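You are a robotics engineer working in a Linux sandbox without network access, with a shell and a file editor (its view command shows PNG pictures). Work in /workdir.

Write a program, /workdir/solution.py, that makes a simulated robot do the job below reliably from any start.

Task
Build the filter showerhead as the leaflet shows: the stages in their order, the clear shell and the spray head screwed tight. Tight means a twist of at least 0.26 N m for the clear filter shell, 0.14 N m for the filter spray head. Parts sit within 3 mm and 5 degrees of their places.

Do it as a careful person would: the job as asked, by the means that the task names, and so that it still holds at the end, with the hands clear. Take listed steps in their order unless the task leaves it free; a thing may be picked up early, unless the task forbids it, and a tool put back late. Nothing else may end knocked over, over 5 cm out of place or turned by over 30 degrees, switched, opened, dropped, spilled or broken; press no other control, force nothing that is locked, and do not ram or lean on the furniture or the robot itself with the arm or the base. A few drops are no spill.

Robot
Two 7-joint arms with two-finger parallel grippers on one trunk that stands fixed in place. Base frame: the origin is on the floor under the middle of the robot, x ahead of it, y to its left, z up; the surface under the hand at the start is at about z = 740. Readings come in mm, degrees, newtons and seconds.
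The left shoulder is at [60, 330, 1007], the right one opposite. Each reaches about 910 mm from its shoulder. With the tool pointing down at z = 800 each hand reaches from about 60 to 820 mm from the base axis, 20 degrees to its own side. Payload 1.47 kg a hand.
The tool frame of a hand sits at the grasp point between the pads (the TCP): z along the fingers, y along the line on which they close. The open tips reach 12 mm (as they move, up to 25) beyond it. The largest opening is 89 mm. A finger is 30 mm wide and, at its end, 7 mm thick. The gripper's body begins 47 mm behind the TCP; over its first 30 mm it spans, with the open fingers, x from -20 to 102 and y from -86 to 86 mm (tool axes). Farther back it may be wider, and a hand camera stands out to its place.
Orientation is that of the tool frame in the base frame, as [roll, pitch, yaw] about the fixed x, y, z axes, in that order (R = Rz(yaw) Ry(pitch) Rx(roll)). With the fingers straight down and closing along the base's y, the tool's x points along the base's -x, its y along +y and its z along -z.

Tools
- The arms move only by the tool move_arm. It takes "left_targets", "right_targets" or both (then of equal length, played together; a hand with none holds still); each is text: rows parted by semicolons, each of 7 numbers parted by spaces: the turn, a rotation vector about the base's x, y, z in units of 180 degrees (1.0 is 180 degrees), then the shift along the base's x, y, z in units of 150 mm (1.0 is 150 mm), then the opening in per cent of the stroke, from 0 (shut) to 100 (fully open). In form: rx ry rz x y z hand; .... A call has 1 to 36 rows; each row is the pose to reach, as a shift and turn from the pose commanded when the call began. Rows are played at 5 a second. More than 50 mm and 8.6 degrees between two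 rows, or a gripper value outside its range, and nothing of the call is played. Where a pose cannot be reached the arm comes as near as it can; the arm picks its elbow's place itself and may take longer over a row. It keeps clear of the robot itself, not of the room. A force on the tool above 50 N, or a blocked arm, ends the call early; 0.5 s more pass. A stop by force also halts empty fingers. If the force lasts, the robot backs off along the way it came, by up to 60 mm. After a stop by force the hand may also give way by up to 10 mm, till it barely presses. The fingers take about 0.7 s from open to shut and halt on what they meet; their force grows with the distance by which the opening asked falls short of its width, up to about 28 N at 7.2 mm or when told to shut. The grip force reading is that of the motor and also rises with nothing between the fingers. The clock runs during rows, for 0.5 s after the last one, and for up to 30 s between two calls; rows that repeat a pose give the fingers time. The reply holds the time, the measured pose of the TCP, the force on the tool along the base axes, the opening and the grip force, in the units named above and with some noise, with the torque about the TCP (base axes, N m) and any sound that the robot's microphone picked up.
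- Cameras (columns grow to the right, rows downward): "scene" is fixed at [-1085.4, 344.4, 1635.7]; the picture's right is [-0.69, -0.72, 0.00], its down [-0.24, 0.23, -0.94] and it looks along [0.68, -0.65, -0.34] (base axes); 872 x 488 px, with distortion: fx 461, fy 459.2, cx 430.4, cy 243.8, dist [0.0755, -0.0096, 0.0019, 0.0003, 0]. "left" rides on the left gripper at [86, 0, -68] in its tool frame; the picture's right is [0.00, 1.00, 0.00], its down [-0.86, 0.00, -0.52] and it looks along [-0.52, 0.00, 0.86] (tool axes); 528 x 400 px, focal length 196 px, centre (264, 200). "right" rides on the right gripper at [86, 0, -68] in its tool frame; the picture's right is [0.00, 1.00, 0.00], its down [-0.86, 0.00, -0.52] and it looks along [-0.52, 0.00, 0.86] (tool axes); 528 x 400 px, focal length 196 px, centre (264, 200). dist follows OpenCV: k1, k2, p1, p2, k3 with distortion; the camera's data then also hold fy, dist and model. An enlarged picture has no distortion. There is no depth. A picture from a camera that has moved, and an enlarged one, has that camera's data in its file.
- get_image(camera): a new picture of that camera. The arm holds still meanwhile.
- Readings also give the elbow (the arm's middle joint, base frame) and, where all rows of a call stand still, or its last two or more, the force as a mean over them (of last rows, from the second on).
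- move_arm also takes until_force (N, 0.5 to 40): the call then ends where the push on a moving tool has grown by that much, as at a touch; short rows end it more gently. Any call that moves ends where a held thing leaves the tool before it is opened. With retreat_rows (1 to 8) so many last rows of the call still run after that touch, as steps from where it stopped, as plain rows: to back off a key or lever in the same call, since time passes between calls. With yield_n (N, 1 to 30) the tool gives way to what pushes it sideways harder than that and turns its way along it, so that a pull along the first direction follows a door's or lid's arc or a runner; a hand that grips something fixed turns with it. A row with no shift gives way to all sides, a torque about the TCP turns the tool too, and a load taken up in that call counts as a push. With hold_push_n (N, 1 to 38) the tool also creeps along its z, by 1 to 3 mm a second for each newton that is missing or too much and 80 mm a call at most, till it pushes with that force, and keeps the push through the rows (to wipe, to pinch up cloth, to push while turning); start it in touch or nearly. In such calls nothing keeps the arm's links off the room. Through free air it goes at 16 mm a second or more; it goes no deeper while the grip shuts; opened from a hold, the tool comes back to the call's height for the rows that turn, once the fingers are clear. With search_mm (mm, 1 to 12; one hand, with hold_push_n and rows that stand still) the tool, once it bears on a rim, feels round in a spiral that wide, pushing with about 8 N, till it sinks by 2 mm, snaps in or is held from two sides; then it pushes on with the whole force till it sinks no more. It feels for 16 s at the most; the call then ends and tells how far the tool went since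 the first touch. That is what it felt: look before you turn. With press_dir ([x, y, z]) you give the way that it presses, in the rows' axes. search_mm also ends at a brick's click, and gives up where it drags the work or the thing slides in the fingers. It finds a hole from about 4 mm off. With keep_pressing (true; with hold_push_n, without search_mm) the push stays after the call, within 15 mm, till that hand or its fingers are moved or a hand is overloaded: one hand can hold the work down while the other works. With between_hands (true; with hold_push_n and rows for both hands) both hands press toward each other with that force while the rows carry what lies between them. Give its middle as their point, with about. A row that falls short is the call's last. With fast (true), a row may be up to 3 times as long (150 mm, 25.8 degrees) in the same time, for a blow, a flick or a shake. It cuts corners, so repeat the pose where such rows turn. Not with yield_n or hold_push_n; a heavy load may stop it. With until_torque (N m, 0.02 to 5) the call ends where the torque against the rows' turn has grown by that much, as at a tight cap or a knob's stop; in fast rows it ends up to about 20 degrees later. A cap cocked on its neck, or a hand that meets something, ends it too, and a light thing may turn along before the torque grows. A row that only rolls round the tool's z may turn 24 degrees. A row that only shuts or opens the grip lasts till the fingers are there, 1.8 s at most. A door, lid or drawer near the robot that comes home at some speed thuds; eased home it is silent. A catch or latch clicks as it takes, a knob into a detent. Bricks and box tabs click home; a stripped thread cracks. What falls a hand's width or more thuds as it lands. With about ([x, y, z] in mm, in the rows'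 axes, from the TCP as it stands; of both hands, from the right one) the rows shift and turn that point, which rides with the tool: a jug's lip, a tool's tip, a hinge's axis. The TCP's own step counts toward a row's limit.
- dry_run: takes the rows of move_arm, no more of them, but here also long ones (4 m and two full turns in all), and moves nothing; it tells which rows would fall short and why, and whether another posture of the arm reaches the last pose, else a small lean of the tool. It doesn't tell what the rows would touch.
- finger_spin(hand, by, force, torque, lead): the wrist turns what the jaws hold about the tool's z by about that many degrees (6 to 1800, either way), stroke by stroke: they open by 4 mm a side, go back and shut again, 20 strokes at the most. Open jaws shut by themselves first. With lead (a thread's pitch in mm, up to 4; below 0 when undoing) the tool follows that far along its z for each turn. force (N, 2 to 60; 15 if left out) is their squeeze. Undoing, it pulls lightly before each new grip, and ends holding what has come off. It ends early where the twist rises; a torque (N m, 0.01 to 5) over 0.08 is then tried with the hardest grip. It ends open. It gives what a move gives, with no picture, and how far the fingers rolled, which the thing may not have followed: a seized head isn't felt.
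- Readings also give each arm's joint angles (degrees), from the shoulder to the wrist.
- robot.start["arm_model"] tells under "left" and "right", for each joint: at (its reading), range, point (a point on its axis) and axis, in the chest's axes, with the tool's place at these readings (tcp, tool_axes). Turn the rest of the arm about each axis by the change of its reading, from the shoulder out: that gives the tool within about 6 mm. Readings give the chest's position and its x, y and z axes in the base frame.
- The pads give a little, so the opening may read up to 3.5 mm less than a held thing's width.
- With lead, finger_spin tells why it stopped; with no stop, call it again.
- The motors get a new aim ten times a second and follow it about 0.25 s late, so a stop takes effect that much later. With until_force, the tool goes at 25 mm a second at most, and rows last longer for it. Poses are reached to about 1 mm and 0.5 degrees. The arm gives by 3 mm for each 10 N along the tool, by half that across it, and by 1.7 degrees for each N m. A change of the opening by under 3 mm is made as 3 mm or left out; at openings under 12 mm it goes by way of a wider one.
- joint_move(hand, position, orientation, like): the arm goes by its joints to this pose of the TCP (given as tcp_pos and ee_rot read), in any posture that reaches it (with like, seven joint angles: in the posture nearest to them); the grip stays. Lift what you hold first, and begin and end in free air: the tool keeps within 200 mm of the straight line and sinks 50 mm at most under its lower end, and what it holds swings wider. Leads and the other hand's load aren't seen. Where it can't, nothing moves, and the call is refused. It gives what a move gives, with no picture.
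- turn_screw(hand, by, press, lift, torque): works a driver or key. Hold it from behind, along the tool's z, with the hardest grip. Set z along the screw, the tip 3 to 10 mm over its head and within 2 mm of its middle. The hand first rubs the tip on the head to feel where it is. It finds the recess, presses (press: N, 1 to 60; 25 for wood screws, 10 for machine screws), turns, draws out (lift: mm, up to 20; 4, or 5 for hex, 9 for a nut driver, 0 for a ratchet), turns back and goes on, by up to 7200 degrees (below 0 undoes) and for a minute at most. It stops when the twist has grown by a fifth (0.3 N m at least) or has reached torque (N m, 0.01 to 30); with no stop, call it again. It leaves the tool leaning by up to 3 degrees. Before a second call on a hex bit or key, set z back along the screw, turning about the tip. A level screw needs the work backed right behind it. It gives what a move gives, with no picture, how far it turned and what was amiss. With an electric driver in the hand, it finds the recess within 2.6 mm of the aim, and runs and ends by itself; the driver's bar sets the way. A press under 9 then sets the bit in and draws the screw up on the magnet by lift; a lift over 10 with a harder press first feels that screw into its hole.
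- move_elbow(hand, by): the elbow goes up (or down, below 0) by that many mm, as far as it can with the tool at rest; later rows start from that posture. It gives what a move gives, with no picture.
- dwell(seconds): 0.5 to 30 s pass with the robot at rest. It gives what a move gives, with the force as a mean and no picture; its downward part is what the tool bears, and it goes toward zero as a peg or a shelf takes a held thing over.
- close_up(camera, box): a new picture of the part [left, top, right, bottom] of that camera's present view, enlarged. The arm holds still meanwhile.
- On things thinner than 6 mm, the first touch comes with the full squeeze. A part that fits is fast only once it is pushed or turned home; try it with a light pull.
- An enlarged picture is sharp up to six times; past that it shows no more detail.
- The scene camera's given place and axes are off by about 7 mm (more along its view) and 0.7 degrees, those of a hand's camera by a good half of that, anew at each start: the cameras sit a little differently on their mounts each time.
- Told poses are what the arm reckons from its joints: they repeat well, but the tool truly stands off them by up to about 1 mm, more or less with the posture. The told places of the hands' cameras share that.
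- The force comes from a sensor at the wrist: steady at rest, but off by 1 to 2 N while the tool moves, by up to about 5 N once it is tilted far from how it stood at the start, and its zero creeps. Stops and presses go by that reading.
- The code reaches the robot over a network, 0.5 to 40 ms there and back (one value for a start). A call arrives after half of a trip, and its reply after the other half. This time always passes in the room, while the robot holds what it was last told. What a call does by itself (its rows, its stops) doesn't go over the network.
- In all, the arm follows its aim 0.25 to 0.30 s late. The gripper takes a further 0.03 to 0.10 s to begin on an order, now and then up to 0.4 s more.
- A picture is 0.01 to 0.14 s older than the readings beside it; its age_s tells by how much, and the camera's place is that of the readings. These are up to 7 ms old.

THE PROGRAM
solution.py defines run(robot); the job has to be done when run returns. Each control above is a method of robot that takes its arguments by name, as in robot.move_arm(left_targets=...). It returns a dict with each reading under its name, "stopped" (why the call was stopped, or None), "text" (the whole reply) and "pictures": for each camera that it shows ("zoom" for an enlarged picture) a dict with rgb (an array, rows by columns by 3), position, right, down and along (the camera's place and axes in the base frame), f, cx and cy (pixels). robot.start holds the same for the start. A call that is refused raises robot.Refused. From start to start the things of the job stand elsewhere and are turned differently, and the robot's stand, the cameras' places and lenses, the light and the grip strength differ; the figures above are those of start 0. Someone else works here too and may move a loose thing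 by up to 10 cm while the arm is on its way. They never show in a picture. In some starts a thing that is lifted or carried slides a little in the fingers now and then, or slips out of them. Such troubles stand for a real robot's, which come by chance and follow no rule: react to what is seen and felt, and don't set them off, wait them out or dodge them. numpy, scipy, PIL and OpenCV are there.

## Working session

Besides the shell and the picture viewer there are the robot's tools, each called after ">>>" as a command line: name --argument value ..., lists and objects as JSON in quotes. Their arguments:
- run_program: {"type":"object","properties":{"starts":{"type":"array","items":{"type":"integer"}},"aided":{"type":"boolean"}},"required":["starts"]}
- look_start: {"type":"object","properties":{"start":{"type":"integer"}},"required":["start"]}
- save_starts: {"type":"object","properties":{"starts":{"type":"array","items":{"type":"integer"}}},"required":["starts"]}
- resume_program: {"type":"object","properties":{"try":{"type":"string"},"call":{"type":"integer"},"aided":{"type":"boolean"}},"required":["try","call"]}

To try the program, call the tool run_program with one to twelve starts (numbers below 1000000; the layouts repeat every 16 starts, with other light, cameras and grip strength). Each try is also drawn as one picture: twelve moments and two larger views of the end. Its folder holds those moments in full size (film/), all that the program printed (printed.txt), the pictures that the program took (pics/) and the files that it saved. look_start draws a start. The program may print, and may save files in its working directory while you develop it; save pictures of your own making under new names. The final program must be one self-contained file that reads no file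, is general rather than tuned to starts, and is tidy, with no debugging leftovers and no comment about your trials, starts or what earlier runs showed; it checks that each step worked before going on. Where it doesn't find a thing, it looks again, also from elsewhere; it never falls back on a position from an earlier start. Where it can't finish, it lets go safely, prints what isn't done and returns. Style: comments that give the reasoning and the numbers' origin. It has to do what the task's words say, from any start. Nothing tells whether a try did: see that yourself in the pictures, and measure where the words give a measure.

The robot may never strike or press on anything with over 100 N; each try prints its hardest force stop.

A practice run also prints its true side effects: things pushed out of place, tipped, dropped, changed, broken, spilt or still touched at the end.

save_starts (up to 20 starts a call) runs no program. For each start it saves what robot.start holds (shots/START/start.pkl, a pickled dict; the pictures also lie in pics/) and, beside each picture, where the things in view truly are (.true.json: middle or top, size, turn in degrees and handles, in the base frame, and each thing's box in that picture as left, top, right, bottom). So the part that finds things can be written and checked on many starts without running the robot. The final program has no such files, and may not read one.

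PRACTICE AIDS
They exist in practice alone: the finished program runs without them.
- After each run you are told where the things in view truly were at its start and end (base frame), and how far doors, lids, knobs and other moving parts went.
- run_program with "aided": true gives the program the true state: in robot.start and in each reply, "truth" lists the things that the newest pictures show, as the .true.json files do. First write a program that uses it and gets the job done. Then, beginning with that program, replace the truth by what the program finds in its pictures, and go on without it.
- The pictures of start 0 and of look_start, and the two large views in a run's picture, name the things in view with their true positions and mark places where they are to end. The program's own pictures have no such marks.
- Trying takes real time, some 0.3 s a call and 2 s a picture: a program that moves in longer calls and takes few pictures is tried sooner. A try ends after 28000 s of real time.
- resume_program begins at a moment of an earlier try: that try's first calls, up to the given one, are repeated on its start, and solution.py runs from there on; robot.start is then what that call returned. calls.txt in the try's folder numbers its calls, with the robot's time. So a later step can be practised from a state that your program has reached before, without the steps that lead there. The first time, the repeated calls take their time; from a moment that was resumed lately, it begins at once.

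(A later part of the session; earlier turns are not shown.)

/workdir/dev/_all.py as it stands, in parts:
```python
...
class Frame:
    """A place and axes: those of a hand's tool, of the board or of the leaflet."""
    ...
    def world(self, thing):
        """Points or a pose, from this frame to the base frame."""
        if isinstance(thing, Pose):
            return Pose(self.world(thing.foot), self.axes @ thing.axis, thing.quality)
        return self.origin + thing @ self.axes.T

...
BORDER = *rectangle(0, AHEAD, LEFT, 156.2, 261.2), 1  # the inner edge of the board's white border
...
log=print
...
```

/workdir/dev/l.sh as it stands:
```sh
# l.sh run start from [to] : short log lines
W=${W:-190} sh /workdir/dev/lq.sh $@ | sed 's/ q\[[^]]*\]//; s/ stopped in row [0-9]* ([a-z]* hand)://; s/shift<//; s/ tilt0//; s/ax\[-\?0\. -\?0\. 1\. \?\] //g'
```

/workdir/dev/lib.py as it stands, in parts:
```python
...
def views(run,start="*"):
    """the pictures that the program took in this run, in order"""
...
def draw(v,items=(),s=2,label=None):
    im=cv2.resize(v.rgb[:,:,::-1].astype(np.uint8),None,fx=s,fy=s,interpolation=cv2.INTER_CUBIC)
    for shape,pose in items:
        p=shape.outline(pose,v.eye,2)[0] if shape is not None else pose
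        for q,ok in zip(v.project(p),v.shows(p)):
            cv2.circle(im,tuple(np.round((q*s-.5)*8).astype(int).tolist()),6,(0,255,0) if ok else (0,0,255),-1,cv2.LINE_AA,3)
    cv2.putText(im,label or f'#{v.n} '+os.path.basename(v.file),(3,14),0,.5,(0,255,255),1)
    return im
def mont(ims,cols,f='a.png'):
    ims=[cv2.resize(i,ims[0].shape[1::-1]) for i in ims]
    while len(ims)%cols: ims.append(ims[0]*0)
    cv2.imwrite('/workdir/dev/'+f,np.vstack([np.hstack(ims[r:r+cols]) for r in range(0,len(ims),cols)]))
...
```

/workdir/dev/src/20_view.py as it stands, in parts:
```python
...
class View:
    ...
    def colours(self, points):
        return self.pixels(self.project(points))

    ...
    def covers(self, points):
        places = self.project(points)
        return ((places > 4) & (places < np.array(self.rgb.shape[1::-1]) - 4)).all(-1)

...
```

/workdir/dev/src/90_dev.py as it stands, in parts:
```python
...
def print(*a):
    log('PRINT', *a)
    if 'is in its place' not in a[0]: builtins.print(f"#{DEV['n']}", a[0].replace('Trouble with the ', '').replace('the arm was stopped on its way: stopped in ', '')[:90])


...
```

>>> run_program --starts '[32,34,35,36,37,39,40,42,44,45,46,47]' --aided true

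```text
start 32: the program ran to its end; ended at 932 s after 528 calls; force stops 0; side effects: none; picture: runs/049_start32/film.png
truly, at the start (base frame, mm): shower filter base middle [439.0, -185.0, 809.0], turned -15.0 degrees; filter housing seal middle [448.0, 34.0, 757.0], turned -89.0 degrees; steel filter screen middle [447.0, 125.0, 758.0], turned -89.0 degrees; cotton filter stage middle [646.0, -382.0, 747.0], turned 108.0 degrees; copper filter stage middle [664.0, 129.0, 755.0], turned 54.0 degrees; carbon filter stage middle [522.0, -178.0, 755.0], turned -167.0 degrees; mineral filter stage middle [576.0, 146.0, 755.0], turned -135.0 degrees; steel filter screen middle [453.0, -305.0, 758.0], turned -89.0 degrees; flow restrictor middle [386.0, -38.0, 757.0], turned -21.0 degrees; clear filter shell middle [607.0, -228.0, 776.0], turned -129.0 degrees; filter spray head middle [654.0, -1.0, 780.0], turned -99.0 degrees; brown work board middle [535.0, -89.0, 752.0], turned -89.0 degrees
truly, at the end (base frame, mm): shower filter base middle [560.0, -89.0, 809.0], turned -32.0 degrees; filter housing seal middle [561.0, -89.0, 780.0], turned -107.0 degrees; steel filter screen middle [560.0, -88.0, 854.0], turned -91.0 degrees; cotton filter stage middle [561.0, -89.0, 803.0], turned 110.0 degrees; copper filter stage middle [561.0, -89.0, 817.0], turned 51.0 degrees; carbon filter stage middle [560.0, -88.0, 831.0], turned 160.0 degrees; mineral filter stage middle [560.0, -89.0, 845.0], turned -138.0 degrees; flow restrictor middle [561.0, -89.0, 895.0], turned -21.0 degrees; clear filter shell middle [560.0, -89.0, 837.0], turned 65.0 degrees; filter spray head middle [560.0, -89.0, 916.0], turned -101.0 degrees
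#415 The shell is tightened with 0.59 N m.
#525 The spray head is tightened with 0.36 N m.
#527 The showerhead is built.
528 calls 123 pictures 1813 s, cpu 119

start 34: the program ran to its end; ended at 1013 s after 547 calls; force stops 0; side effects: none; picture: runs/049_start34/film.png
truly, at the start (base frame, mm): shower filter base middle [480.0, -146.0, 809.0], turned -80.0 degrees; filter housing seal middle [443.0, -18.0, 757.0], turned -92.0 degrees; steel filter screen middle [446.0, 73.0, 758.0], turned -92.0 degrees; cotton filter stage middle [674.0, -412.0, 754.0], turned -47.0 degrees; copper filter stage middle [605.0, 23.0, 755.0], turned -136.0 degrees; carbon filter stage middle [538.0, -240.0, 755.0], turned 88.0 degrees; mineral filter stage middle [514.0, 152.0, 747.0], turned 65.0 degrees; steel filter screen middle [434.0, -357.0, 758.0], turned -92.0 degrees; flow restrictor middle [476.0, -214.0, 757.0], turned -156.0 degrees; clear filter shell middle [648.0, -291.0, 775.0], turned 177.0 degrees; filter spray head middle [639.0, -203.0, 780.0], turned 4.0 degrees; brown work board middle [525.0, -145.0, 752.0], turned -92.0 degrees
truly, at the end (base frame, mm): shower filter base middle [550.0, -145.0, 809.0], turned -95.0 degrees; filter housing seal middle [551.0, -145.0, 780.0], turned -110.0 degrees; steel filter screen middle [550.0, -145.0, 794.0], turned -95.0 degrees; cotton filter stage middle [551.0, -145.0, 803.0], turned 91.0 degrees; copper filter stage middle [551.0, -145.0, 817.0], turned -140.0 degrees; carbon filter stage middle [551.0, -145.0, 831.0], turned 128.0 degrees; mineral filter stage middle [551.0, -145.0, 845.0], turned 63.0 degrees; steel filter screen middle [550.0, -145.0, 854.0], turned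 -99.0 degrees; clear filter shell middle [550.0, -145.0, 837.0], turned 69.0 degrees; filter spray head middle [550.0, -145.0, 916.0], turned 115.0 degrees
truly, parts that move: heated towel rail switch slides from 0 (shut) to 13 (open) mm: 0 at the start, 0 to 0 on the way, 0 at the end
#407 The shell is tightened with 0.56 N m.
#456 spray head: the fingers don't hold it.
#544 The spray head is tightened with 0.35 N m.
#546 The showerhead is built.
547 calls 131 pictures 1962 s, cpu 130

start 35: the program ran to its end; ended at 837 s after 478 calls; force stops 0; side effects: none; picture: runs/049_start35/film.png
truly, at the start (base frame, mm): shower filter base middle [364.0, -72.0, 809.0], turned 13.0 degrees; filter housing seal middle [405.0, 139.0, 757.0], turned -91.0 degrees; steel filter screen middle [406.0, 230.0, 758.0], turned -90.0 degrees; cotton filter stage middle [623.0, -264.0, 752.0], turned -20.0 degrees; copper filter stage middle [633.0, -40.0, 755.0], turned 92.0 degrees; carbon filter stage middle [491.0, -67.0, 755.0], turned 36.0 degrees; mineral filter stage middle [516.0, 103.0, 755.0], turned -43.0 degrees; steel filter screen middle [402.0, -200.0, 758.0], turned -90.0 degrees; flow restrictor middle [337.0, 39.0, 757.0], turned -106.0 degrees; clear filter shell middle [624.0, -130.0, 776.0], turned 90.0 degrees; filter spray head middle [656.0, 296.0, 772.0], turned 175.0 degrees; brown work board middle [489.0, 14.0, 752.0], turned -90.0 degrees; shower filter leaflet middle [820.0, 10.0, 873.0], turned -102.0 degrees
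truly, at the end (base frame, mm): shower filter base middle [514.0, 14.0, 809.0], turned 26.0 degrees; filter housing seal middle [514.0, 13.0, 780.0], turned -110.0 degrees; steel filter screen middle [515.0, 14.0, 794.0], turned -94.0 degrees; cotton filter stage middle [514.0, 14.0, 803.0], turned -25.0 degrees; copper filter stage middle [514.0, 14.0, 817.0], turned 93.0 degrees; carbon filter stage middle [514.0, 14.0, 831.0], turned 48.0 degrees; mineral filter stage middle [514.0, 14.0, 845.0], turned -1.0 degrees; steel filter screen middle [514.0, 14.0, 854.0], turned -94.0 degrees; flow restrictor middle [514.0, 13.0, 895.0], turned -108.0 degrees; clear filter shell middle [514.0, 14.0, 837.0], turned -117.0 degrees; filter spray head middle [514.0, 14.0, 916.0], turned 173.0 degrees
#370 The shell is tightened with 0.59 N m.
#474 The spray head is tightened with 0.34 N m.
#476 The showerhead is built.
478 calls 120 pictures 1675 s, cpu 112

start 36: the program ran to its end; ended at 1014 s after 533 calls; force stops 0; side effects: none; picture: runs/049_start36/film.png
truly, at the start (base frame, mm): shower filter base middle [446.0, -40.0, 809.0], turned 58.0 degrees; filter housing seal middle [498.0, 59.0, 757.0], turned -89.0 degrees; steel filter screen middle [496.0, 149.0, 758.0], turned -89.0 degrees; cotton filter stage middle [695.0, -384.0, 747.0], turned 97.0 degrees; copper filter stage middle [728.0, -4.0, 755.0], turned -76.0 degrees; carbon filter stage middle [528.0, -51.0, 755.0], turned -95.0 degrees; mineral filter stage middle [571.0, 68.0, 755.0], turned -169.0 degrees; steel filter screen middle [504.0, -281.0, 758.0], turned -89.0 degrees; flow restrictor middle [431.0, -201.0, 757.0], turned -105.0 degrees; clear filter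 shell middle [654.0, -200.0, 776.0], turned -179.0 degrees; filter spray head middle [672.0, -84.0, 780.0], turned 10.0 degrees; brown work board middle [585.0, -64.0, 752.0], turned -89.0 degrees
truly, at the end (base frame, mm): shower filter base middle [611.0, -63.0, 809.0], turned -32.0 degrees; filter housing seal middle [611.0, -63.0, 780.0], turned -90.0 degrees; steel filter screen middle [611.0, -63.0, 794.0], turned -32.0 degrees; cotton filter stage middle [611.0, -63.0, 803.0], turned 154.0 degrees; copper filter stage middle [611.0, -64.0, 817.0], turned 19.0 degrees; carbon filter stage middle [611.0, -64.0, 831.0], turned -114.0 degrees; mineral filter stage middle [610.0, -64.0, 845.0], turned -174.0 degrees; steel filter screen middle [611.0, -63.0, 854.0], turned -94.0 degrees; clear filter shell middle [610.0, -63.0, 837.0], turned 79.0 degrees; filter spray head middle [610.0, -63.0, 916.0], turned 127.0 degrees
#410 The shell is tightened with 0.48 N m.
#530 The spray head is tightened with 0.31 N m.
#532 The showerhead is built.
533 calls 126 pictures 2122 s, cpu 247

start 37: the program ran to its end; ended at 974 s after 601 calls; force stops 0; side effects: none; picture: runs/049_start37/film.png
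truly, at the start (base frame, mm): shower filter base middle [323.0, -137.0, 809.0], turned 119.0 degrees; filter housing seal middle [359.0, 34.0, 757.0], turned -90.0 degrees; steel filter screen middle [359.0, 125.0, 758.0], turned -90.0 degrees; cotton filter stage middle [438.0, -396.0, 747.0], turned -150.0 degrees; copper filter stage middle [529.0, 199.0, 747.0], turned 80.0 degrees; carbon filter stage middle [426.0, -170.0, 755.0], turned 9.0 degrees; mineral filter stage middle [430.0, 155.0, 755.0], turned 25.0 degrees; steel filter screen middle [359.0, -305.0, 758.0], turned -90.0 degrees; flow restrictor middle [377.0, -28.0, 757.0], turned -120.0 degrees; clear filter shell middle [554.0, -167.0, 776.0], turned 110.0 degrees; filter spray head middle [529.0, 108.0, 780.0], turned -128.0 degrees; brown work board middle [444.0, -90.0, 752.0], turned -90.0 degrees; shower filter leaflet middle [732.0, -96.0, 873.0], turned -92.0 degrees
truly, at the end (base frame, mm): shower filter base middle [469.0, -90.0, 809.0], turned 87.0 degrees; filter housing seal middle [469.0, -90.0, 780.0], turned -110.0 degrees; steel filter screen middle [469.0, -90.0, 854.0], turned -94.0 degrees; cotton filter stage middle [469.0, -91.0, 803.0], turned -155.0 degrees; copper filter stage middle [469.0, -90.0, 817.0], turned -104.0 degrees; carbon filter stage middle [469.0, -90.0, 831.0], turned 81.0 degrees; mineral filter stage middle [469.0, -90.0, 845.0], turned -38.0 degrees; flow restrictor middle [469.0, -90.0, 895.0], turned -105.0 degrees; clear filter shell middle [469.0, -90.0, 837.0], turned 93.0 degrees; filter spray head middle [487.0, 106.0, 780.0], turned -46.0 degrees
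truly, parts that move: heated towel rail switch slides from 0 (shut) to 13 (open) mm: 0 at the start, 0 to 0 on the way, 0 at the end
#386 The shell is tightened with 0.47 N m.
#418 spray head: the spray head isn't where it was.
#458 spray head: it isn't in sight.
#505 spray head: it isn't in sight.
#552 spray head: it isn't in sight.
#599 spray head: it isn't in sight.
#599 Stopped: the spray head can't be put in its place. Not in place: spray head.
601 calls 252 pictures 1641 s, cpu 206

start 39: the program ran to its end; ended at 655 s after 358 calls; force stops 0; side effects: none; picture: runs/049_start39/film.png
truly, at the start (base frame, mm): shower filter base middle [410.0, -99.0, 809.0], turned 176.0 degrees; filter housing seal middle [459.0, 84.0, 757.0], turned -90.0 degrees; steel filter screen middle [459.0, 175.0, 758.0], turned -90.0 degrees; cotton filter stage middle [584.0, -214.0, 755.0], turned 146.0 degrees; copper filter stage middle [644.0, 143.0, 755.0], turned 143.0 degrees; carbon filter stage middle [376.0, -21.0, 753.0], turned -38.0 degrees; mineral filter stage middle [565.0, 113.0, 755.0], turned -95.0 degrees; steel filter screen middle [459.0, -255.0, 758.0], turned -90.0 degrees; flow restrictor middle [376.0, -269.0, 749.0], turned 75.0 degrees; clear filter shell middle [667.0, -61.0, 776.0], turned -7.0 degrees; filter spray head middle [602.0, 286.0, 772.0], turned 7.0 degrees; brown work board middle [544.0, -40.0, 752.0], turned -90.0 degrees
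truly, at the end (base frame, mm): shower filter base middle [569.0, -41.0, 809.0], turned 150.0 degrees; filter housing seal middle [570.0, -41.0, 780.0], turned 30.0 degrees; steel filter screen middle [569.0, -40.0, 854.0], turned -90.0 degrees; cotton filter stage middle [569.0, -41.0, 803.0], turned -152.0 degrees; copper filter stage middle [570.0, -41.0, 817.0], turned -156.0 degrees; carbon filter stage middle [569.0, -40.0, 831.0], turned -129.0 degrees; mineral filter stage middle [570.0, -41.0, 845.0], turned -95.0 degrees; steel filter screen middle [569.0, -40.0, 794.0], turned -31.0 degrees; flow restrictor middle [376.0, -269.0, 749.0], turned 75.0 degrees; clear filter shell middle [669.0, -46.0, 776.0], turned 78.0 degrees; filter spray head middle [602.0, 286.0, 772.0], turned 7.0 degrees
#340 shell: there is no room to take it.
#344 shell: there is no room to take it.
#348 shell: there is no room to take it.
#352 shell: there is no room to take it.
#356 shell: there is no room to take it.
#356 Stopped: the shell can't be put in its place. Not in place: shell, restrictor, spray head.
358 calls 108 pictures 1073 s, cpu 137

start 40: the program ran to its end; ended at 1138 s after 595 calls; force stops 0; side effects: none; picture: runs/049_start40/film.png
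truly, at the start (base frame, mm): shower filter base middle [419.0, -40.0, 809.0], turned -90.0 degrees; filter housing seal middle [309.0, 84.0, 757.0], turned -90.0 degrees; steel filter screen middle [309.0, 175.0, 758.0], turned -90.0 degrees; cotton filter stage middle [309.0, -337.0, 747.0], turned -146.0 degrees; copper filter stage middle [536.0, 290.0, 747.0], turned -147.0 degrees; carbon filter stage middle [390.0, -198.0, 755.0], turned 32.0 degrees; mineral filter stage middle [412.0, 252.0, 747.0], turned -63.0 degrees; steel filter screen middle [309.0, -255.0, 758.0], turned -90.0 degrees; flow restrictor middle [364.0, -36.0, 757.0], turned 120.0 degrees; clear filter shell middle [505.0, -50.0, 776.0], turned -70.0 degrees; filter spray head middle [486.0, 56.0, 780.0], turned -35.0 degrees; brown work board middle [394.0, -40.0, 752.0], turned -90.0 degrees; shower filter leaflet middle [719.0, -95.0, 873.0], turned -98.0 degrees
truly, at the end (base frame, mm): shower filter base middle [420.0, -41.0, 809.0], turned -93.0 degrees; filter housing seal middle [420.0, -40.0, 780.0], turned -2.0 degrees; steel filter screen middle [420.0, -40.0, 794.0], turned -123.0 degrees; cotton filter stage middle [420.0, -40.0, 803.0], turned 179.0 degrees; copper filter stage middle [420.0, -40.0, 817.0], turned -150.0 degrees; carbon filter stage middle [420.0, -40.0, 831.0], turned 26.0 degrees; mineral filter stage middle [420.0, -41.0, 845.0], turned -68.0 degrees; steel filter screen middle [420.0, -41.0, 854.0], turned -94.0 degrees; flow restrictor middle [420.0, -40.0, 895.0], turned 28.0 degrees; clear filter shell middle [420.0, -41.0, 837.0], turned 87.0 degrees; filter spray head middle [420.0, -41.0, 916.0], turned -53.0 degrees
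truly, parts that move: heated towel rail switch slides from 0 (shut) to 13 (open) mm: 0 at the start, 0 to 0 on the way, 0 at the end
#218 seal: it doesn't go home.
#309 cotton stage: it is no longer between the fingers.
#494 The shell is tightened with 0.49 N m.
#592 The spray head is tightened with 0.30 N m.
#594 The showerhead is built.
595 calls 117 pictures 2053 s, cpu 127

start 42: the program ran to its end; ended at 580 s after 323 calls; force stops 0; side effects: none; picture: runs/049_start42/film.png
truly, at the start (base frame, mm): shower filter base middle [505.0, -43.0, 809.0], turned -83.0 degrees; filter housing seal middle [409.0, 185.0, 757.0], turned -90.0 degrees; steel filter screen middle [409.0, 275.0, 758.0], turned -90.0 degrees; cotton filter stage middle [485.0, -213.0, 753.0], turned 39.0 degrees; copper filter stage middle [624.0, 266.0, 755.0], turned -17.0 degrees; carbon filter stage middle [373.0, -79.0, 755.0], turned -25.0 degrees; mineral filter stage middle [499.0, 334.0, 753.0], turned 104.0 degrees; steel filter screen middle [409.0, -155.0, 758.0], turned -90.0 degrees; flow restrictor middle [396.0, -23.0, 757.0], turned 153.0 degrees; clear filter shell middle [627.0, 44.0, 776.0], turned 65.0 degrees; filter spray head middle [642.0, 363.0, 772.0], turned -166.0 degrees; brown work board middle [494.0, 60.0, 752.0], turned -90.0 degrees
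truly, at the end (base frame, mm): shower filter base middle [519.0, 60.0, 809.0], turned -92.0 degrees; filter housing seal middle [520.0, 60.0, 780.0], turned -107.0 degrees; steel filter screen middle [519.0, 60.0, 794.0], turned -90.0 degrees; copper filter stage middle [623.0, 266.0, 755.0], turned -22.0 degrees; carbon filter stage middle [373.0, -79.0, 755.0], turned -25.0 degrees; mineral filter stage middle [499.0, 334.0, 753.0], turned 104.0 degrees; steel filter screen middle [409.0, -155.0, 758.0], turned -90.0 degrees; flow restrictor middle [396.0, -23.0, 757.0], turned 153.0 degrees; clear filter shell middle [625.0, 45.0, 776.0], turned 129.0 degrees; filter spray head middle [642.0, 363.0, 772.0], turned -166.0 degrees
#228 copper stage: row 4 (left hand): the held thing left the tool; the commanded pose is now t
#250 copper stage: the fingers don't hold it.
#273 copper stage: the fingers don't hold it.
#294 copper stage: the fingers don't hold it.
#320 copper stage: the fingers don't hold it.
#320 Stopped: the copper stage can't be put in its place. Not in place: copper stage, carbon st
323 calls 106 pictures 874 s, cpu 84

start 44: the program ran to its end; ended at 689 s after 400 calls; force stops 0; side effects: none; picture: runs/049_start44/film.png
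truly, at the start (base frame, mm): shower filter base middle [491.0, -80.0, 809.0], turned 139.0 degrees; filter housing seal middle [499.0, 56.0, 757.0], turned -90.0 degrees; steel filter screen middle [498.0, 146.0, 758.0], turned -90.0 degrees; cotton filter stage middle [647.0, -387.0, 747.0], turned 178.0 degrees; copper filter stage middle [678.0, 118.0, 755.0], turned -147.0 degrees; carbon filter stage middle [436.0, -229.0, 755.0], turned -109.0 degrees; mineral filter stage middle [580.0, 47.0, 755.0], turned 83.0 degrees; steel filter screen middle [502.0, -284.0, 758.0], turned -90.0 degrees; flow restrictor middle [582.0, -162.0, 757.0], turned -112.0 degrees; clear filter shell middle [666.0, -115.0, 776.0], turned 41.0 degrees; filter spray head middle [705.0, -14.0, 780.0], turned 127.0 degrees; brown work board middle [585.0, -68.0, 752.0], turned -90.0 degrees
truly, at the end (base frame, mm): shower filter base middle [611.0, -68.0, 809.0], turned 151.0 degrees; filter housing seal middle [611.0, -68.0, 780.0], turned -91.0 degrees; steel filter screen middle [610.0, -68.0, 794.0], turned -88.0 degrees; cotton filter stage middle [611.0, -68.0, 803.0], turned 177.0 degrees; copper filter stage middle [611.0, -68.0, 817.0], turned -148.0 degrees; carbon filter stage middle [611.0, -68.0, 831.0], turned -109.0 degrees; mineral filter stage middle [611.0, -68.0, 845.0], turned 82.0 degrees; steel filter screen middle [611.0, -68.0, 854.0], turned -90.0 degrees; flow restrictor middle [582.0, -162.0, 757.0], turned -112.0 degrees; clear filter shell middle [677.0, -125.0, 776.0], turned -42.0 degrees; filter spray head middle [705.0, -14.0, 780.0], turned 128.0 degrees
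truly, parts that move: heated towel rail switch slides from 0 (shut) to 13 (open) mm: 0 at the start, 0 to 0 on the way, 0 at the end
#382 shell: there is no room to take it.
#386 shell: there is no room to take it.
#390 shell: there is no room to take it.
#394 shell: there is no room to take it.
#398 shell: there is no room to take it.
#398 Stopped: the shell can't be put in its place. Not in place: shell, restrictor, spray head.
400 calls 115 pictures 1139 s, cpu 132

start 45: the program ran to its end; ended at 671 s after 381 calls; force stops 0; side effects: none; picture: runs/049_start45/film.png
truly, at the start (base frame, mm): shower filter base middle [305.0, 77.0, 809.0], turned -93.0 degrees; filter housing seal middle [309.0, 185.0, 757.0], turned -90.0 degrees; steel filter screen middle [309.0, 275.0, 758.0], turned -90.0 degrees; cotton filter stage middle [508.0, -177.0, 755.0], turned -176.0 degrees; copper filter stage middle [526.0, 310.0, 755.0], turned -126.0 degrees; carbon filter stage middle [231.0, 6.0, 754.0], turned -16.0 degrees; mineral filter stage middle [389.0, 290.0, 755.0], turned 120.0 degrees; steel filter screen middle [309.0, -155.0, 758.0], turned -90.0 degrees; flow restrictor middle [227.0, -86.0, 749.0], turned -176.0 degrees; clear filter shell middle [448.0, -43.0, 776.0], turned 165.0 degrees; filter spray head middle [465.0, 153.0, 780.0], turned -178.0 degrees; shower filter leaflet middle [682.0, -1.0, 873.0], turned -92.0 degrees; brown work board middle [394.0, 60.0, 752.0], turned -90.0 degrees
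truly, at the end (base frame, mm): shower filter base middle [419.0, 60.0, 809.0], turned -90.0 degrees; filter housing seal middle [419.0, 61.0, 780.0], turned -105.0 degrees; steel filter screen middle [419.0, 60.0, 854.0], turned -92.0 degrees; cotton filter stage middle [420.0, 61.0, 803.0], turned -176.0 degrees; copper filter stage middle [420.0, 61.0, 817.0], turned -126.0 degrees; carbon filter stage middle [420.0, 60.0, 831.0], turned 74.0 degrees; mineral filter stage middle [420.0, 60.0, 845.0], turned 134.0 degrees; steel filter screen middle [419.0, 60.0, 794.0], turned -90.0 degrees; flow restrictor middle [227.0, -86.0, 749.0], turned -176.0 degrees; clear filter shell middle [448.0, -42.0, 776.0], turned 165.0 degrees; filter spray head middle [465.0, 153.0, 780.0], turned -178.0 degrees
#363 shell: there is no room to take it.
#367 shell: there is no room to take it.
#371 shell: there is no room to take it.
#375 shell: there is no room to take it.
#379 shell: there is no room to take it.
#379 Stopped: the shell can't be put in its place. Not in place: shell, restrictor, spray head.
381 calls 112 pictures 1149 s, cpu 115

start 46: the program ran to its end; ended at 912 s after 519 calls; force stops 0; side effects: none; picture: runs/049_start46/film.png
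truly, at the start (base frame, mm): shower filter base middle [456.0, -64.0, 809.0], turned -76.0 degrees; filter housing seal middle [403.0, 82.0, 757.0], turned -89.0 degrees; steel filter screen middle [401.0, 172.0, 758.0], turned -89.0 degrees; cotton filter stage middle [489.0, -276.0, 755.0], turned -3.0 degrees; copper filter stage middle [586.0, 233.0, 753.0], turned -115.0 degrees; carbon filter stage middle [341.0, -234.0, 755.0], turned 35.0 degrees; mineral filter stage middle [493.0, 94.0, 755.0], turned -89.0 degrees; steel filter screen middle [410.0, -258.0, 758.0], turned -89.0 degrees; flow restrictor middle [375.0, -48.0, 757.0], turned -89.0 degrees; clear filter shell middle [613.0, -147.0, 776.0], turned 121.0 degrees; filter spray head middle [615.0, 13.0, 780.0], turned -152.0 degrees; brown work board middle [491.0, -41.0, 752.0], turned -89.0 degrees
truly, at the end (base frame, mm): shower filter base middle [516.0, -40.0, 809.0], turned -92.0 degrees; filter housing seal middle [516.0, -40.0, 780.0], turned -108.0 degrees; steel filter screen middle [516.0, -40.0, 794.0], turned -91.0 degrees; cotton filter stage middle [516.0, -40.0, 803.0], turned -25.0 degrees; copper filter stage middle [516.0, -40.0, 817.0], turned -115.0 degrees; carbon filter stage middle [516.0, -40.0, 831.0], turned 3.0 degrees; mineral filter stage middle [516.0, -40.0, 845.0], turned -62.0 degrees; steel filter screen middle [515.0, -41.0, 854.0], turned -91.0 degrees; flow restrictor middle [516.0, -40.0, 895.0], turned -91.0 degrees; clear filter shell middle [516.0, -40.0, 837.0], turned 65.0 degrees; filter spray head middle [516.0, -40.0, 916.0], turned -109.0 degrees
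#408 The shell is tightened with 0.56 N m.
#516 The spray head is tightened with 0.37 N m.
#518 The showerhead is built.
519 calls 126 pictures 1845 s, cpu 118

start 47: the program ran to its end; ended at 87 s after 38 calls; force stops 0; side effects: none; picture: runs/049_start47/film.png
truly, at the start (base frame, mm): shower filter base middle [312.0, 15.0, 809.0], turned 27.0 degrees; filter housing seal middle [309.0, 134.0, 757.0], turned -90.0 degrees; steel filter screen middle [309.0, 225.0, 758.0], turned -90.0 degrees; cotton filter stage middle [339.0, -287.0, 747.0], turned -55.0 degrees; copper filter stage middle [485.0, 306.0, 747.0], turned -75.0 degrees; carbon filter stage middle [433.0, -125.0, 755.0], turned 142.0 degrees; mineral filter stage middle [392.0, 303.0, 747.0], turned -31.0 degrees; steel filter screen middle [309.0, -205.0, 758.0], turned -90.0 degrees; clear filter shell middle [496.0, 42.0, 776.0], turned 146.0 degrees; filter spray head middle [482.0, 191.0, 780.0], turned -115.0 degrees; shower filter leaflet middle [695.0, 12.0, 873.0], turned -84.0 degrees; brown work board middle [394.0, 10.0, 752.0], turned -90.0 degrees
truly, at the end (base frame, mm): shower filter base middle [312.0, 15.0, 809.0], turned 27.0 degrees; filter housing seal middle [309.0, 134.0, 757.0], turned -90.0 degrees; steel filter screen middle [309.0, 225.0, 758.0], turned -90.0 degrees; cotton filter stage middle [339.0, -287.0, 747.0], turned -55.0 degrees; copper filter stage middle [485.0, 306.0, 747.0], turned -75.0 degrees; carbon filter stage middle [433.0, -125.0, 755.0], turned 142.0 degrees; mineral filter stage middle [392.0, 303.0, 747.0], turned -31.0 degrees; steel filter screen middle [309.0, -205.0, 758.0], turned -90.0 degrees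; flow restrictor middle [256.0, -254.0, 757.0], turned 142.0 degrees; clear filter shell middle [496.0, 42.0, 776.0], turned 146.0 degrees; filter spray head middle [482.0, 191.0, 780.0], turned -115.0 degrees
#36 Stopped: the board's socket isn't in sight. Not in place: base, seal, lower screen, cotton
38 calls 17 pictures 134 s, cpu 21
```

```bash
cd /workdir/dev; cat lq.sh; sh l.sh 049 47 0 38 | cut -c1-170; echo; sh l.sh 049 42 180 260 | grep -v 'follow<travel\|picture' | cut -c1-200
```

```text
# lq.sh run start from [to] : log lines with joints, without torque
grep -v picture /workdir/runs/$(printf %03d $1)_start$2/log.txt | awk -v a=$3 -v b=${4:-99999} '{n=substr($1,2)+0} n>=a && n<=b' | sed 's/  */ /g; s/ T\[[^]]*\]//; s/\[ /[/g; s/the force on the tool changed by as much as was asked.*/(force)/; s/ t\([0-9]*\)\.[0-9]\/[0-9]*/ t\1/' | cut -c1-${W:-240}
/workdir/dev/lq.sh: line 2: printf: 049: invalid octal number
grep: /workdir/runs/004_start47/log.txt: No such file or directory
/workdir/dev/lq.sh: line 2: printf: 049: invalid octal number
grep: /workdir/runs/004_start42/log.txt: No such file or directory
```

```bash
cd /workdir/dev && cat lib.py t12.py
```

```text
import pickle,json,glob,os,sys
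_src=''.join(''.join(l for l in open(f) if 'trace(' not in l) for f in sorted(glob.glob('/workdir/dev/src/[1-8]*.py')))
open('/workdir/dev/_all.py','w').write(_src+'\nlog=print\nversus=lambda *a:""\n')
from _all import *
from util import load,proj,ortho
np.set_printoptions(suppress=True, precision=2, linewidth=200)
class Fake:
    def __init__(s,n): s.start=pickle.load(open(f'/workdir/shots/{n}/start.pkl','rb'))
def truth(n):
    T={}
    for m,c in [(m,c) for m in (n%16+16,n%16,n) for c in ('scene','left','right')]:
        for t in json.load(open(f'/workdir/shots/{m}/pics/000_{c}.true.json'))['things']:
            k=t['name'].split(); k=k[0] if k[-1]=='stage' else k[-1]
            if k=='board' and t['centre'][2]<700: continue
            if k=='screen': T.setdefault('screens',{})[t['centre'][1]>-40]=t
            else: T[k]=t
    for i,(c,t) in enumerate(sorted(T.pop('screens').items(),key=lambda q:-q[0])): T[f'screen{i}']=t
    return T
class _A: pass
def views(run,start="*"):
    """the pictures that the program took in this run, in order"""
    d=glob.glob(f'/workdir/runs/{run:03d}_start{start}')[0]
    V=pickle.load(open(d+'/views.pkl','rb'))
    fs=sorted([f for f in glob.glob(d+'/pics/*.png')],key=lambda f:int(os.path.basename(f).split('_')[0]))[-len(V):]
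    out=[]
    for f,v in zip(fs,V):
        a=_A(); a.hand=Frame(*v['hand'][:2]); a.opening=v['hand'][2]; a.offset=v.get('offset',np.zeros(3)); a.mount_error=v['mount']; a.side=v['side']
        w=View(load(f),a); w.file=f; w.n=v['n']; w.side=v['side']; w.info=v; out.append(w)
    return out
def draw(v,items=(),s=2,label=None):
    im=cv2.resize(v.rgb[:,:,::-1].astype(np.uint8),None,fx=s,fy=s,interpolation=cv2.INTER_CUBIC)
    for shape,pose in items:
        p=shape.outline(pose,v.eye,2)[0] if shape is not None else pose
        for q,ok in zip(v.project(p),v.shows(p)):
            cv2.circle(im,tuple(np.round((q*s-.5)*8).astype(int).tolist()),6,(0,255,0) if ok else (0,0,255),-1,cv2.LINE_AA,3)
    cv2.putText(im,label or f'#{v.n} '+os.path.basename(v.file),(3,14),0,.5,(0,255,255),1)
    return im
def mont(ims,cols,f='a.png'):
    ims=[cv2.resize(i,ims[0].shape[1::-1]) for i in ims]
    while len(ims)%cols: ims.append(ims[0]*0)
    cv2.imwrite('/workdir/dev/'+f,np.vstack([np.hstack(ims[r:r+cols]) for r in range(0,len(ims),cols)]))
LEAF={0:(853,-19,-82),1:(754,7,-97),3:(820,10,-102),4:(899,-7,-94),5:(732,-96,-92),6:(749,-10,-93),7:(850,-3,-94),8:(719,-95,-98),9:(844,-38,-96),10:(822,73,-91),11:(751,8,-91),12:(893,-152,-89),13:(682,-2,-92),14:(812,-107,-82),15:(695,13,-84)}
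def data(n): return views(35 if n<4 else 36,n)
def cdata(n):
    V=data(n); M=pickle.load(open('/workdir/dev/mounts.pkl','rb'))
    for v in V: v.remount(M[n,v.side])
    return V
K=kit(['cotton','copper','carbon','mineral']); KN={p.name:p for p in K}
def table_of(v):
    i=v.info; t=Table(Frame(*i['board'])); t.leaflet=Frame(*i['leaflet']); t.built=K[:i['built']]; t.loose={KN[k]:Pose(*p) for k,p in i['loose'].items()}; return t
from lib import *
import time,_all
_all.log=lambda *a:0
W=pickle.load(open('frames.pkl','rb'))
K=kit(['cotton','copper','carbon','mineral'])
for n in map(int,sys.argv[1:]):
    r=Fake(n); arms=Arm(r,'left'),Arm(r,'right'); T=truth(n); V=cdata(n)
    tb=Table(W[n][0]); tb.leaflet=W[n][1]
    for p,k in zip(K,'base seal screen0 cotton copper carbon mineral screen1 shell restrictor head'.split()):
        t=T[k]; c=np.array(t['centre'],float); P=Pose(c-UP*p.shape.height/2)
        v=min(V[4:-1],key=lambda v:norm(c-v.info['truth']['centre']))
        if k=='shell':
            P=max([q for h in V[2:4] for q in tb.spot(p,h,p.tilts[:1]) if norm(q.at(55)-c)<20],key=lambda q:q.quality); P=tb.examine(p,v,P)
        elif t['tilt']>2: P=tb.examine(p,v,P); print('   tilted',k,t['tilt'],angle(P.axis,UP).round(1),P.at(7)-c,P.quality)
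        tb.loose[p]=P
    if n==8: tb.built=K[:1]; del tb.loose[K[0]]
    t=time.time(); out=[]
    for p in K[len(tb.built):]:
        pl=plan_transfer(tb,arms,p)
        out.append(f"{p.name[:5]}:"+(f"{pl.arm.side[0]}{pl.cost:.0f}/h{p.holds.index(pl.hold)}/w{pl.arm.winding(pl.hand):.0f}"+('n' if pl.gap<p.width+10 else '') if pl.cost<np.inf else 'NONE'))
        del tb.loose[p]; tb.built.append(p)
    print(n,*out,round(time.time()-t))
```

```bash
cd /workdir/dev && sh l.sh 49 47 0 38 | grep -v 'follow<travel' | cut -c1-150; echo; sh l.sh 49 42 200 252 | grep -v 'picture\|still\|frame' | cut -c1-200
```

```text
#0 __init__<__init__<__init__<_jinit l t0 p[474.6 418.2 1064.6] w-0 F[0. 0. 0.] op88.9 g0.0
#0 __init__<__init__<__init__<_jinit r t0 p[463.1 -11.3 1102.9] w-0 F[0. 0. 0.] op88.9 g0.1
#1 swing_to<find_board<prepare<build l t5 p[480.9 295. 1088.4] w90 tilt28 F[-0.1 0.1 0.7] op88.9 g0.1
#2 swing_to<find_board<prepare<build r t7 p[479.1 -295.2 1088.6] w90 tilt28 F[-0.3 0.2 -0.2] op88.9 g0.2
#4 frame [320. 0. 748.] 0.0 84 0.58
#7 frame [604.5 8.9 740. ] 5.9 64 0.7
#7 panels [0. -0.02 -0.26] [0.4 -0.53 -0.77] [-0.01 0.01 -1.21] [-0.47 0.3 -0.47]
#9 base in socket? [329.9 22.3 754.2] ax[-0.01 -0.02 1. ] q0.24
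#11 base in socket? [325.5 14.8 755.2] q0.21
#13 base in socket? [328.1 15.9 766.2] ax[-0.01 0. 1. ] q0.19
#15 base in socket? [316.7 14.7 750.5] q0.31
#17 base in socket? [324.9 21.8 736. ] q0.20
#19 base in socket? [333.5 19.3 751.2] q0.28
#21 base in socket? [323.5 16.8 734.5] q0.16
#23 base in socket? [334.9 21.3 729.6] ax[-0. -0.01 1. ] q0.22
#25 base in socket? [323.4 13. 759.7] ax[0. -0.01 1. ] q0.33
#27 base in socket? [331.7 5.8 737.3] q0.20
#30 base in socket? [326.7 20.9 754.9] q0.18
#32 base in socket? [337.2 11.6 760.8] q0.14
#34 base in socket? [322.1 20.4 741.6] ax[-0. 0.01 1. ] q0.33
#36 base in socket? [334.2 4.7 754. ] ax[-0.01 -0.01 1. ] q0.19
#36 PRINT Stopped: the board's socket isn't in sight. Not in place: base, seal, lower screen, cotton stage, copper stage, carbon stage, mineral stage,
#38 swing_to<park l t87 p[330.5 429.5 1067.4] w60 F[0. -0.1 0.7] op88.9 g0.0

#200 settle<pick r t340 p[485.2 -218.9 830.7] w89 tilt16 F[0.1 0.5 0.7] op62.5 g0.1
#201 lower<pick r t343 p[484.7 -218.5 771.4] w89 tilt16 F[0.5 0.7 0.4] op62.5 g0.0
#202 THERE [-0.15 0.05 0.01] [485. -211.1 746. ] ax[-0. -0.28 0.96] q0.89 ERR[-0. -0.1 -0.3] true tilt 16 yaw 39.0
#203 grip<pick r t345 p[484.8 -218.6 771.5] w90 tilt16 F[0.1 0.9 0.6] op44.8 g25.6
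#204 pick r t347 p[484.9 -218.5 791.3] w90 tilt16 F[-0.2 0.9 0.2] op44.8 g25.7
#204 PLACING cotton stage 15 winding 90 fall 1.5
#205 follow<travel<vantage<locate_stack r t350 p[519. 39.2 916.4] w90 F[0. 0.3 0.5] op44.8 g25.9
#206 LOCATE [-0.38 0.47 0.9 ] [519. 59.7 748.3] q0.65 ERR[-0.1 -0.3 0.3] true tilt 0 yaw -92.0
#207 follow<travel<insert r t352 p[518.7 59.2 915.6] w90 F[-0.2 0.7 -0.1] op44.8 g25.6
#208 HOLD cotton stage [518.8 59.2 889. ] ax[-0.01 -0. 1. ] q0.89 -> [518.5 59.4 888.9] ax[-0. -0.01 1. ] q0.86 ERR[-0.5 -0.7 -0.1] true tilt 0 yaw 39.0 | [518.5 59.4 888.9] ax[-0. -0.01 1. 
#209 follow<settle<insert r t354 p[520. 60.1 899.5] w90 tilt1 F[-0.2 0.7 0.4] op44.8 g26.2
#210 settle<insert r t355 p[518.9 59.8 899.4] w90 tilt1 F[0.1 0.4 0.1] op44.8 g25.7
#211 lower<insert r t361 p[518.9 60.2 824. ] w90 tilt1 F[-0.3 0.3 1.5] op44.8 g25.7
#211 LOWERED cotton stage short 0.5 ERR[-0.4 0.2 0.3] true tilt 0 yaw 39.0
#212 grip<release<insert r t362 p[518.9 60.1 824. ] w90 tilt1 F[-0.1 0.4 0.8] op51.5 g0.0
#213 release<insert r t363 p[518.9 59.8 838.5] w90 F[0. 1. 0.3] op51.5 g0.1
#214 follow<travel<vantage<seen_on_stack r t365 p[518. 131.5 926.2] w90 tilt15 F[-0.3 0.3 0.1] op51.5 g0.1
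#215 STACK cotton stage [0.22 0.1 0.42] [519.1 59.8 795.8] q0.84 ERR[0.1 -0.2 -0.2] true tilt 0 yaw 39.0 colour 0.97
#215 PRINT The cotton stage is in its place.
#216 follow<travel<survey<pick r t370 p[493.7 -234.9 1088.7] w90 tilt28 F[-0.1 0.9 1. ] op51.5 g0.1
#217 follow<travel<survey<pick l t372 p[494.6 355. 1088.1] w90 tilt28 F[0.1 0.3 0.1] op52.8 g0.1
#220 follow<travel<park<use r t376 p[329.5 -430.2 1065.8] w60 F[0.2 0.7 0.1] op51.5 g0.0
#220 PLAN copper stage left 14 hold 0 winding 90 gap 62
#221 follow<travel<pick l t379 p[624.3 265.1 842.1] w90 F[0.1 -0.2 0.4] op62.0 g0.0
#222 INSPECT copper stage [624. 265.6 747.2] q0.77 -> [624. 266.6 747.7] q0.91 ERR[-0. 0.6 -0.3] true tilt 0 yaw -17.0
#223 follow<settle<pick l t381 p[623.7 266.5 834.6] w90 F[-0.1 -0.2 0.5] op62.0 g0.0
#224 settle<pick l t382 p[623.7 266.7 834.5] w90 F[0.1 -0.2 0.5] op62.0 g0.1
#225 lower<pick l t385 p[623.8 266.3 773.7] w90 F[0.1 0.2 0.5] op62.0 g0.1
#226 THERE [0.18 -0.01 0.04] [624.2 266.6 747.7] q0.92 ERR[0.2 0.6 -0.3] true tilt 0 yaw -17.0
#227 grip<pick l t387 p[623.8 266.4 773.9] w90 F[0.1 0.2 0.4] op42.8 g25.6
#228 pick l t388 p[624.1 266.2 794.2] w90 F[0. -0.2 -0.1] op11.2 g3.0 the held thing left the tool; the commanded pose is n
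#228 PRINT Trouble with the copper stage: the arm was stopped on its way: the held thing left the tool; the commanded pose is now the measured one.
#229 grip<let_go l t390 p[624.2 266.3 794.3] w90 F[0.1 -0.1 0. ] op60.0 g0.0
#230 let_go l t392 p[623.8 266.5 863.8] w90 F[-0.1 0.2 0.5] op60.0 g0.0
#231 follow<travel<vantage<seen_on_stack l t394 p[518.7 -13.2 940.9] w90 tilt15 F[0. -0.1 0.1] op60.0 g0.0
#232 STACK copper stage [0.23 -0.97 0.67] [519.1 58.7 810. ] q0.37 ERR[-104.9 -207.3 62. ] true tilt 0 yaw -22.0 colour 0.0
#233 follow<travel<vantage<seen_on_stack l t401 p[519.5 93.5 941. ] w221 tilt15 F[0.5 -0.2 0.2] op60.0 g0.1
#234 follow<travel<vantage<seen_on_stack l t403 p[518.3 131.3 940.4] w270 tilt15 F[0.3 -0.1 0.2] op60.0 g0.1
#235 STACK copper stage [0.3 1.01 -1.04] [519.2 60.7 808.3] ax[0.01 -0. 1. ] q0.40 ERR[-104.8 -205.3 60.3] true tilt 0 yaw -22.0 colour 0.0
#236 follow<travel<vantage<seen_on_stack l t408 p[591.2 59.8 940.2] w180 tilt15 F[0.1 0.1 0.3] op60.0 g0.1
#237 STACK copper stage [0.96 0.87 -0.47] [519.8 60.6 808.9] q0.38 ERR[-104.2 -205.4 60.9] true tilt 0 yaw -22.0 colour 0.0
#238 follow<travel<survey<pick l t413 p[493.6 355.1 1087.9] w90 tilt28 F[0.3 -0.2 0.3] op60.0 g0.0
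#239 follow<travel<survey<pick r t416 p[494.4 -234.6 1087.4] w90 tilt28 F[0. 1.1 0.8] op51.5 g0.1
#242 candidate copper stage [624.2 265.6 747.4] q0.93 -> [623.3 266.2 747.2] q0.75 ERR[-0.7 0.2 -0.8] true tilt 0 yaw -22.0
#242 like 1.0 speckle 0.215
#243 follow<travel<park<use r t421 p[329. -429.6 1068. ] w60 F[-0.2 0.3 0.5] op51.5 g0.1
#243 PLAN copper stage left 14 hold 0 winding 90 gap 62
#244 follow<travel<pick l t424 p[623.8 266. 844.8] w90 F[-0.1 -0.1 0.5] op62.8 g0.1
#245 INSPECT copper stage [623.3 266.2 747.2] q0.75 -> [623.7 266.8 747.6] q0.91 ERR[-0.3 0.8 -0.4] true tilt 0 yaw -22.0
#246 follow<settle<pick l t426 p[623.7 266.8 832.4] w90 F[0. -0.5 0.2] op62.8 g0.1
#247 settle<pick l t428 p[623.9 266.8 833.8] w90 F[-0.3 -0.1 0.4] op62.8 g0.0
#248 lower<pick l t431 p[623.6 266.5 774.2] w90 F[0. 0. 0.6] op62.8 g0.0
#249 THERE [-0.2 0.04 0.2 ] [623.5 266.9 747.7] q0.93 ERR[-0.5 0.9 -0.3] true tilt 0 yaw -22.0
#250 grip<pick l t433 p[623.8 266.5 774.4] w90 F[0. -0.1 0.6] op41.5 g25.8
#250 PRINT Trouble with the copper stage: the fingers don't hold it.
#251 grip<let_go l t434 p[623.8 266.5 774.4] w90 F[0.1 -0.1 0.7] op60.0 g0.0
#252 let_go l t436 p[623.9 266.9 844.1] w90 F[0.2 -0.3 0.2] op60.0 g0.0
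```

```bash
cd /workdir/runs && for d in 049_start* 045_start*; do awk '/ PLAN /{p=$3" "$4} /shift<grip<pick/{match($0,/op[0-9.]* g[0-9.]*/); printf "%s:%s | ", substr(p,1,5), substr($0,RSTART+2,RLENGTH-2)} END{print ""}' $d/log.txt | sed "s/^/$d /; s/ g[0-9.]*//g"; done; cd ../dev; sh l.sh 49 34 440 460 | grep -v 'picture\|still\|frame' | cut -c1-200
```

```text
049_start32 base :11.7 | seal :3.5 | lower:44.9 | cotto:41.6 | coppe:44.4 | carbo:42.9 | miner:44.9 | upper:44.9 | shell:53.2 | restr:13.6 | spray:57.2 | 
049_start34 base :11.5 | seal :3.9 | lower:44.8 | cotto:44.8 | coppe:44.8 | carbo:44.8 | miner:41.7 | upper:44.8 | shell:52.9 | restr:13.7 | spray:56.8 | spray:57.7 | 
049_start35 base :11.7 | seal :3.5 | lower:44.9 | cotto:42.1 | coppe:44.9 | carbo:44.9 | miner:44.9 | upper:44.9 | shell:53.4 | restr:13.3 | spray:57.7 | 
049_start36 base :12.0 | seal :3.9 | lower:44.9 | cotto:44.4 | coppe:43.7 | carbo:44.4 | miner:43.9 | upper:44.9 | shell:53.1 | restr:13.1 | spray:57.5 | 
049_start37 base :12.0 | seal :4.1 | lower:44.9 | cotto:43.2 | coppe:43.9 | carbo:44.9 | miner:44.4 | upper:44.9 | shell:54.0 | restr:13.2 | 
049_start39 base :11.9 | seal :4.0 | lower:44.6 | cotto:43.9 | coppe:44.3 | carbo:44.6 | miner:44.6 | upper:44.6 | 
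049_start40 seal :4.1 | lower:44.8 | cotto:44.0 | coppe:44.0 | carbo:43.5 | miner:42.8 | upper:44.8 | shell:54.0 | restr:13.6 | spray:57.5 | 
049_start42 base :12.0 | seal :3.5 | lower:44.8 | cotto:44.8 | coppe:42.8 | coppe:41.5 | coppe:41.5 | coppe:41.5 | coppe:41.5 | 
049_start44 base :11.7 | seal :3.9 | lower:44.7 | cotto:44.7 | coppe:44.1 | carbo:42.3 | miner:44.4 | upper:44.7 | 
049_start45 base :12.0 | seal :3.6 | lower:44.7 | cotto:44.7 | coppe:44.5 | carbo:43.2 | miner:44.7 | upper:44.7 | 
049_start46 base :11.5 | seal :3.6 | lower:44.7 | cotto:41.6 | coppe:41.6 | carbo:44.7 | miner:43.7 | upper:44.7 | shell:53.1 | restr:13.7 | spray:57.5 | 
049_start47 
045_start17 base :11.5 | seal :3.6 | lower:44.8 | cotto:42.8 | coppe:44.8 | carbo:44.8 | miner:44.8 | upper:44.8 | shell:53.5 | restr:13.7 | spray:57.7 | 
045_start18 base :11.6 | seal :4.0 | lower:44.8 | cotto:44.5 | cotto:44.1 | coppe:44.8 | carbo:44.8 | miner:41.6 | upper:44.8 | 
045_start20 base :11.8 | seal :3.7 | lower:44.8 | 
045_start24 seal :3.6 | 
045_start26 base :12.0 | seal :3.5 | 
045_start29 base :12.1 | seal :4.0 | lower:44.9 | cotto:44.9 | coppe:44.4 | carbo:43.1 | miner:44.9 | upper:44.9 | 
#440 release<insert r t797 p[549.2 -144.7 933.9] w90 F[0.6 -0.7 0.2] op21.3 g0.0
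#441 follow<travel<vantage<seen_on_stack r t799 p[549.6 -72.3 1018.7] w90 tilt15 F[0.3 -0.7 0.3] op21.3 g0.1
#442 STACK restrictor [-0.27 0.98 1.17] [549.7 -143.6 886.8] ax[-0.01 0. 1. ] q0.96 ERR[-0.4 1.4 0.8] true tilt 0 yaw 174.0 colour 1.0
#442 PRINT The restrictor is in its place.
#443 follow<travel<survey<pick r t802 p[519.4 -438.5 1088. ] w90 tilt28 F[0.7 -0.8 0.4] op21.3 g0.1
#444 follow<travel<survey<pick l t805 p[520.6 150.5 1088.4] w90 tilt28 F[0.5 -0.4 -0.2] op51.5 g0.1
#447 follow<travel<park<use l t809 p[330.5 430.8 1068.2] w60 F[0.5 -0.4 -0.2] op52.1 g0.0
#447 PLAN spray head right 17 hold 0 winding 210 gap 75.6
#448 follow<travel<pick r t815 p[638.9 -202. 881.3] w210 F[0.5 -0.6 0. ] op75.3 g0.0
#449 INSPECT spray head [638.7 -201.7 747.8] q0.86 -> [638.5 -202.3 748.1] q0.72 ERR[-0.5 0.7 0.6] true tilt 0 yaw 4.0
#450 follow<settle<pick r t816 p[638.4 -201.8 872.8] w210 F[0.7 -0.9 0.7] op75.3 g0.0
#451 settle<pick r t817 p[638.3 -201.9 872.4] w210 F[0.7 -0.8 0.7] op75.3 g0.1
#452 settle<pick r t819 p[638.7 -202.6 872.7] w210 F[0.7 -0.7 0.9] op75.3 g0.1
#453 lower<pick r t822 p[638.2 -202.6 811.8] w210 F[0.7 -0.7 0.7] op75.3 g0.0
#454 THERE [0.19 0.08 0.11] [638.7 -202.3 748.2] q0.87 ERR[-0.3 0.7 0.7] true tilt 0 yaw 4.0
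#455 grip<pick r t824 p[638.2 -202.4 812.1] w210 F[0.5 -0.7 0.7] op56.8 g27.6
#456 pick r t825 p[639.6 -203.3 837. ] w210 F[-2.3 -3.1 6.3] op47.6 g3.1
#456 PRINT Trouble with the spray head: the fingers don't hold it.
#457 grip<let_go r t828 p[640.2 -203.6 837.9] w210 F[0.9 -0.8 0.9] op73.6 g0.0
#458 let_go r t830 p[638.3 -202.6 902. ] w210 F[0.7 -0.9 0.2] op73.6 g0.1
#459 follow<travel<vantage<seen_on_stack r t832 p[613.1 -179.4 1040.2] w210 tilt15 F[0.8 -1.1 0.2] op73.6 g0.0
#460 STACK spray head [0.9 2.13 4.11] [550.8 -142.4 887.7] ax[0.01 -0.02 1. ] q0.13 ERR[-87.8 61.8 140.2] true tilt 0 yaw 10.0 colour 0.61
```

```bash
cd /workdir/dev && cat > t20.py <<'E'
from lib import *
V=views(49,47)
B=Frame([394,10,748],np.eye(3))
mont([draw(v,[(None,B.world(BORDER[0]))],s=1.5) for v in V[:2]],2)
for f in (B,Frame([320,0,748],np.eye(3)),Frame([390,10,748],np.eye(3)),Frame([400,10,748],np.eye(3))):
  for v in V[:2]:
    l,d=(f.world(BORDER[0]+BORDER[1]*w*10) for w in (1,-1))
    r=np.log((v.colours(l)+8)/(v.colours(d)+8))[:,1]; s=v.covers(l)
    print(f.origin,[(np.tanh(2*r)*s)[k*16:k*16+16].sum().round(1) for k in range(4)])
E
python t20.py
```

```text
[394.  10. 748.] [np.float32(5.7), np.float32(7.6), np.float32(7.0), np.float32(0.0)]
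[394.  10. 748.] [np.float32(1.8), np.float32(0.0), np.float32(8.1), np.float32(4.4)]
[320.   0. 748.] [np.float32(-0.4), np.float32(9.9), np.float32(12.8), np.float32(0.0)]
[320.   0. 748.] [np.float32(2.6), np.float32(0.0), np.float32(11.3), np.float32(4.3)]
[390.  10. 748.] [np.float32(4.4), np.float32(7.4), np.float32(7.4), np.float32(0.0)]
[390.  10. 748.] [np.float32(2.0), np.float32(0.0), np.float32(5.1), np.float32(4.4)]
[400.  10. 748.] [np.float32(-5.4), np.float32(7.6), np.float32(10.1), np.float32(0.0)]
[400.  10. 748.] [np.float32(3.5), np.float32(0.0), np.float32(7.2), np.float32(4.3)]
```

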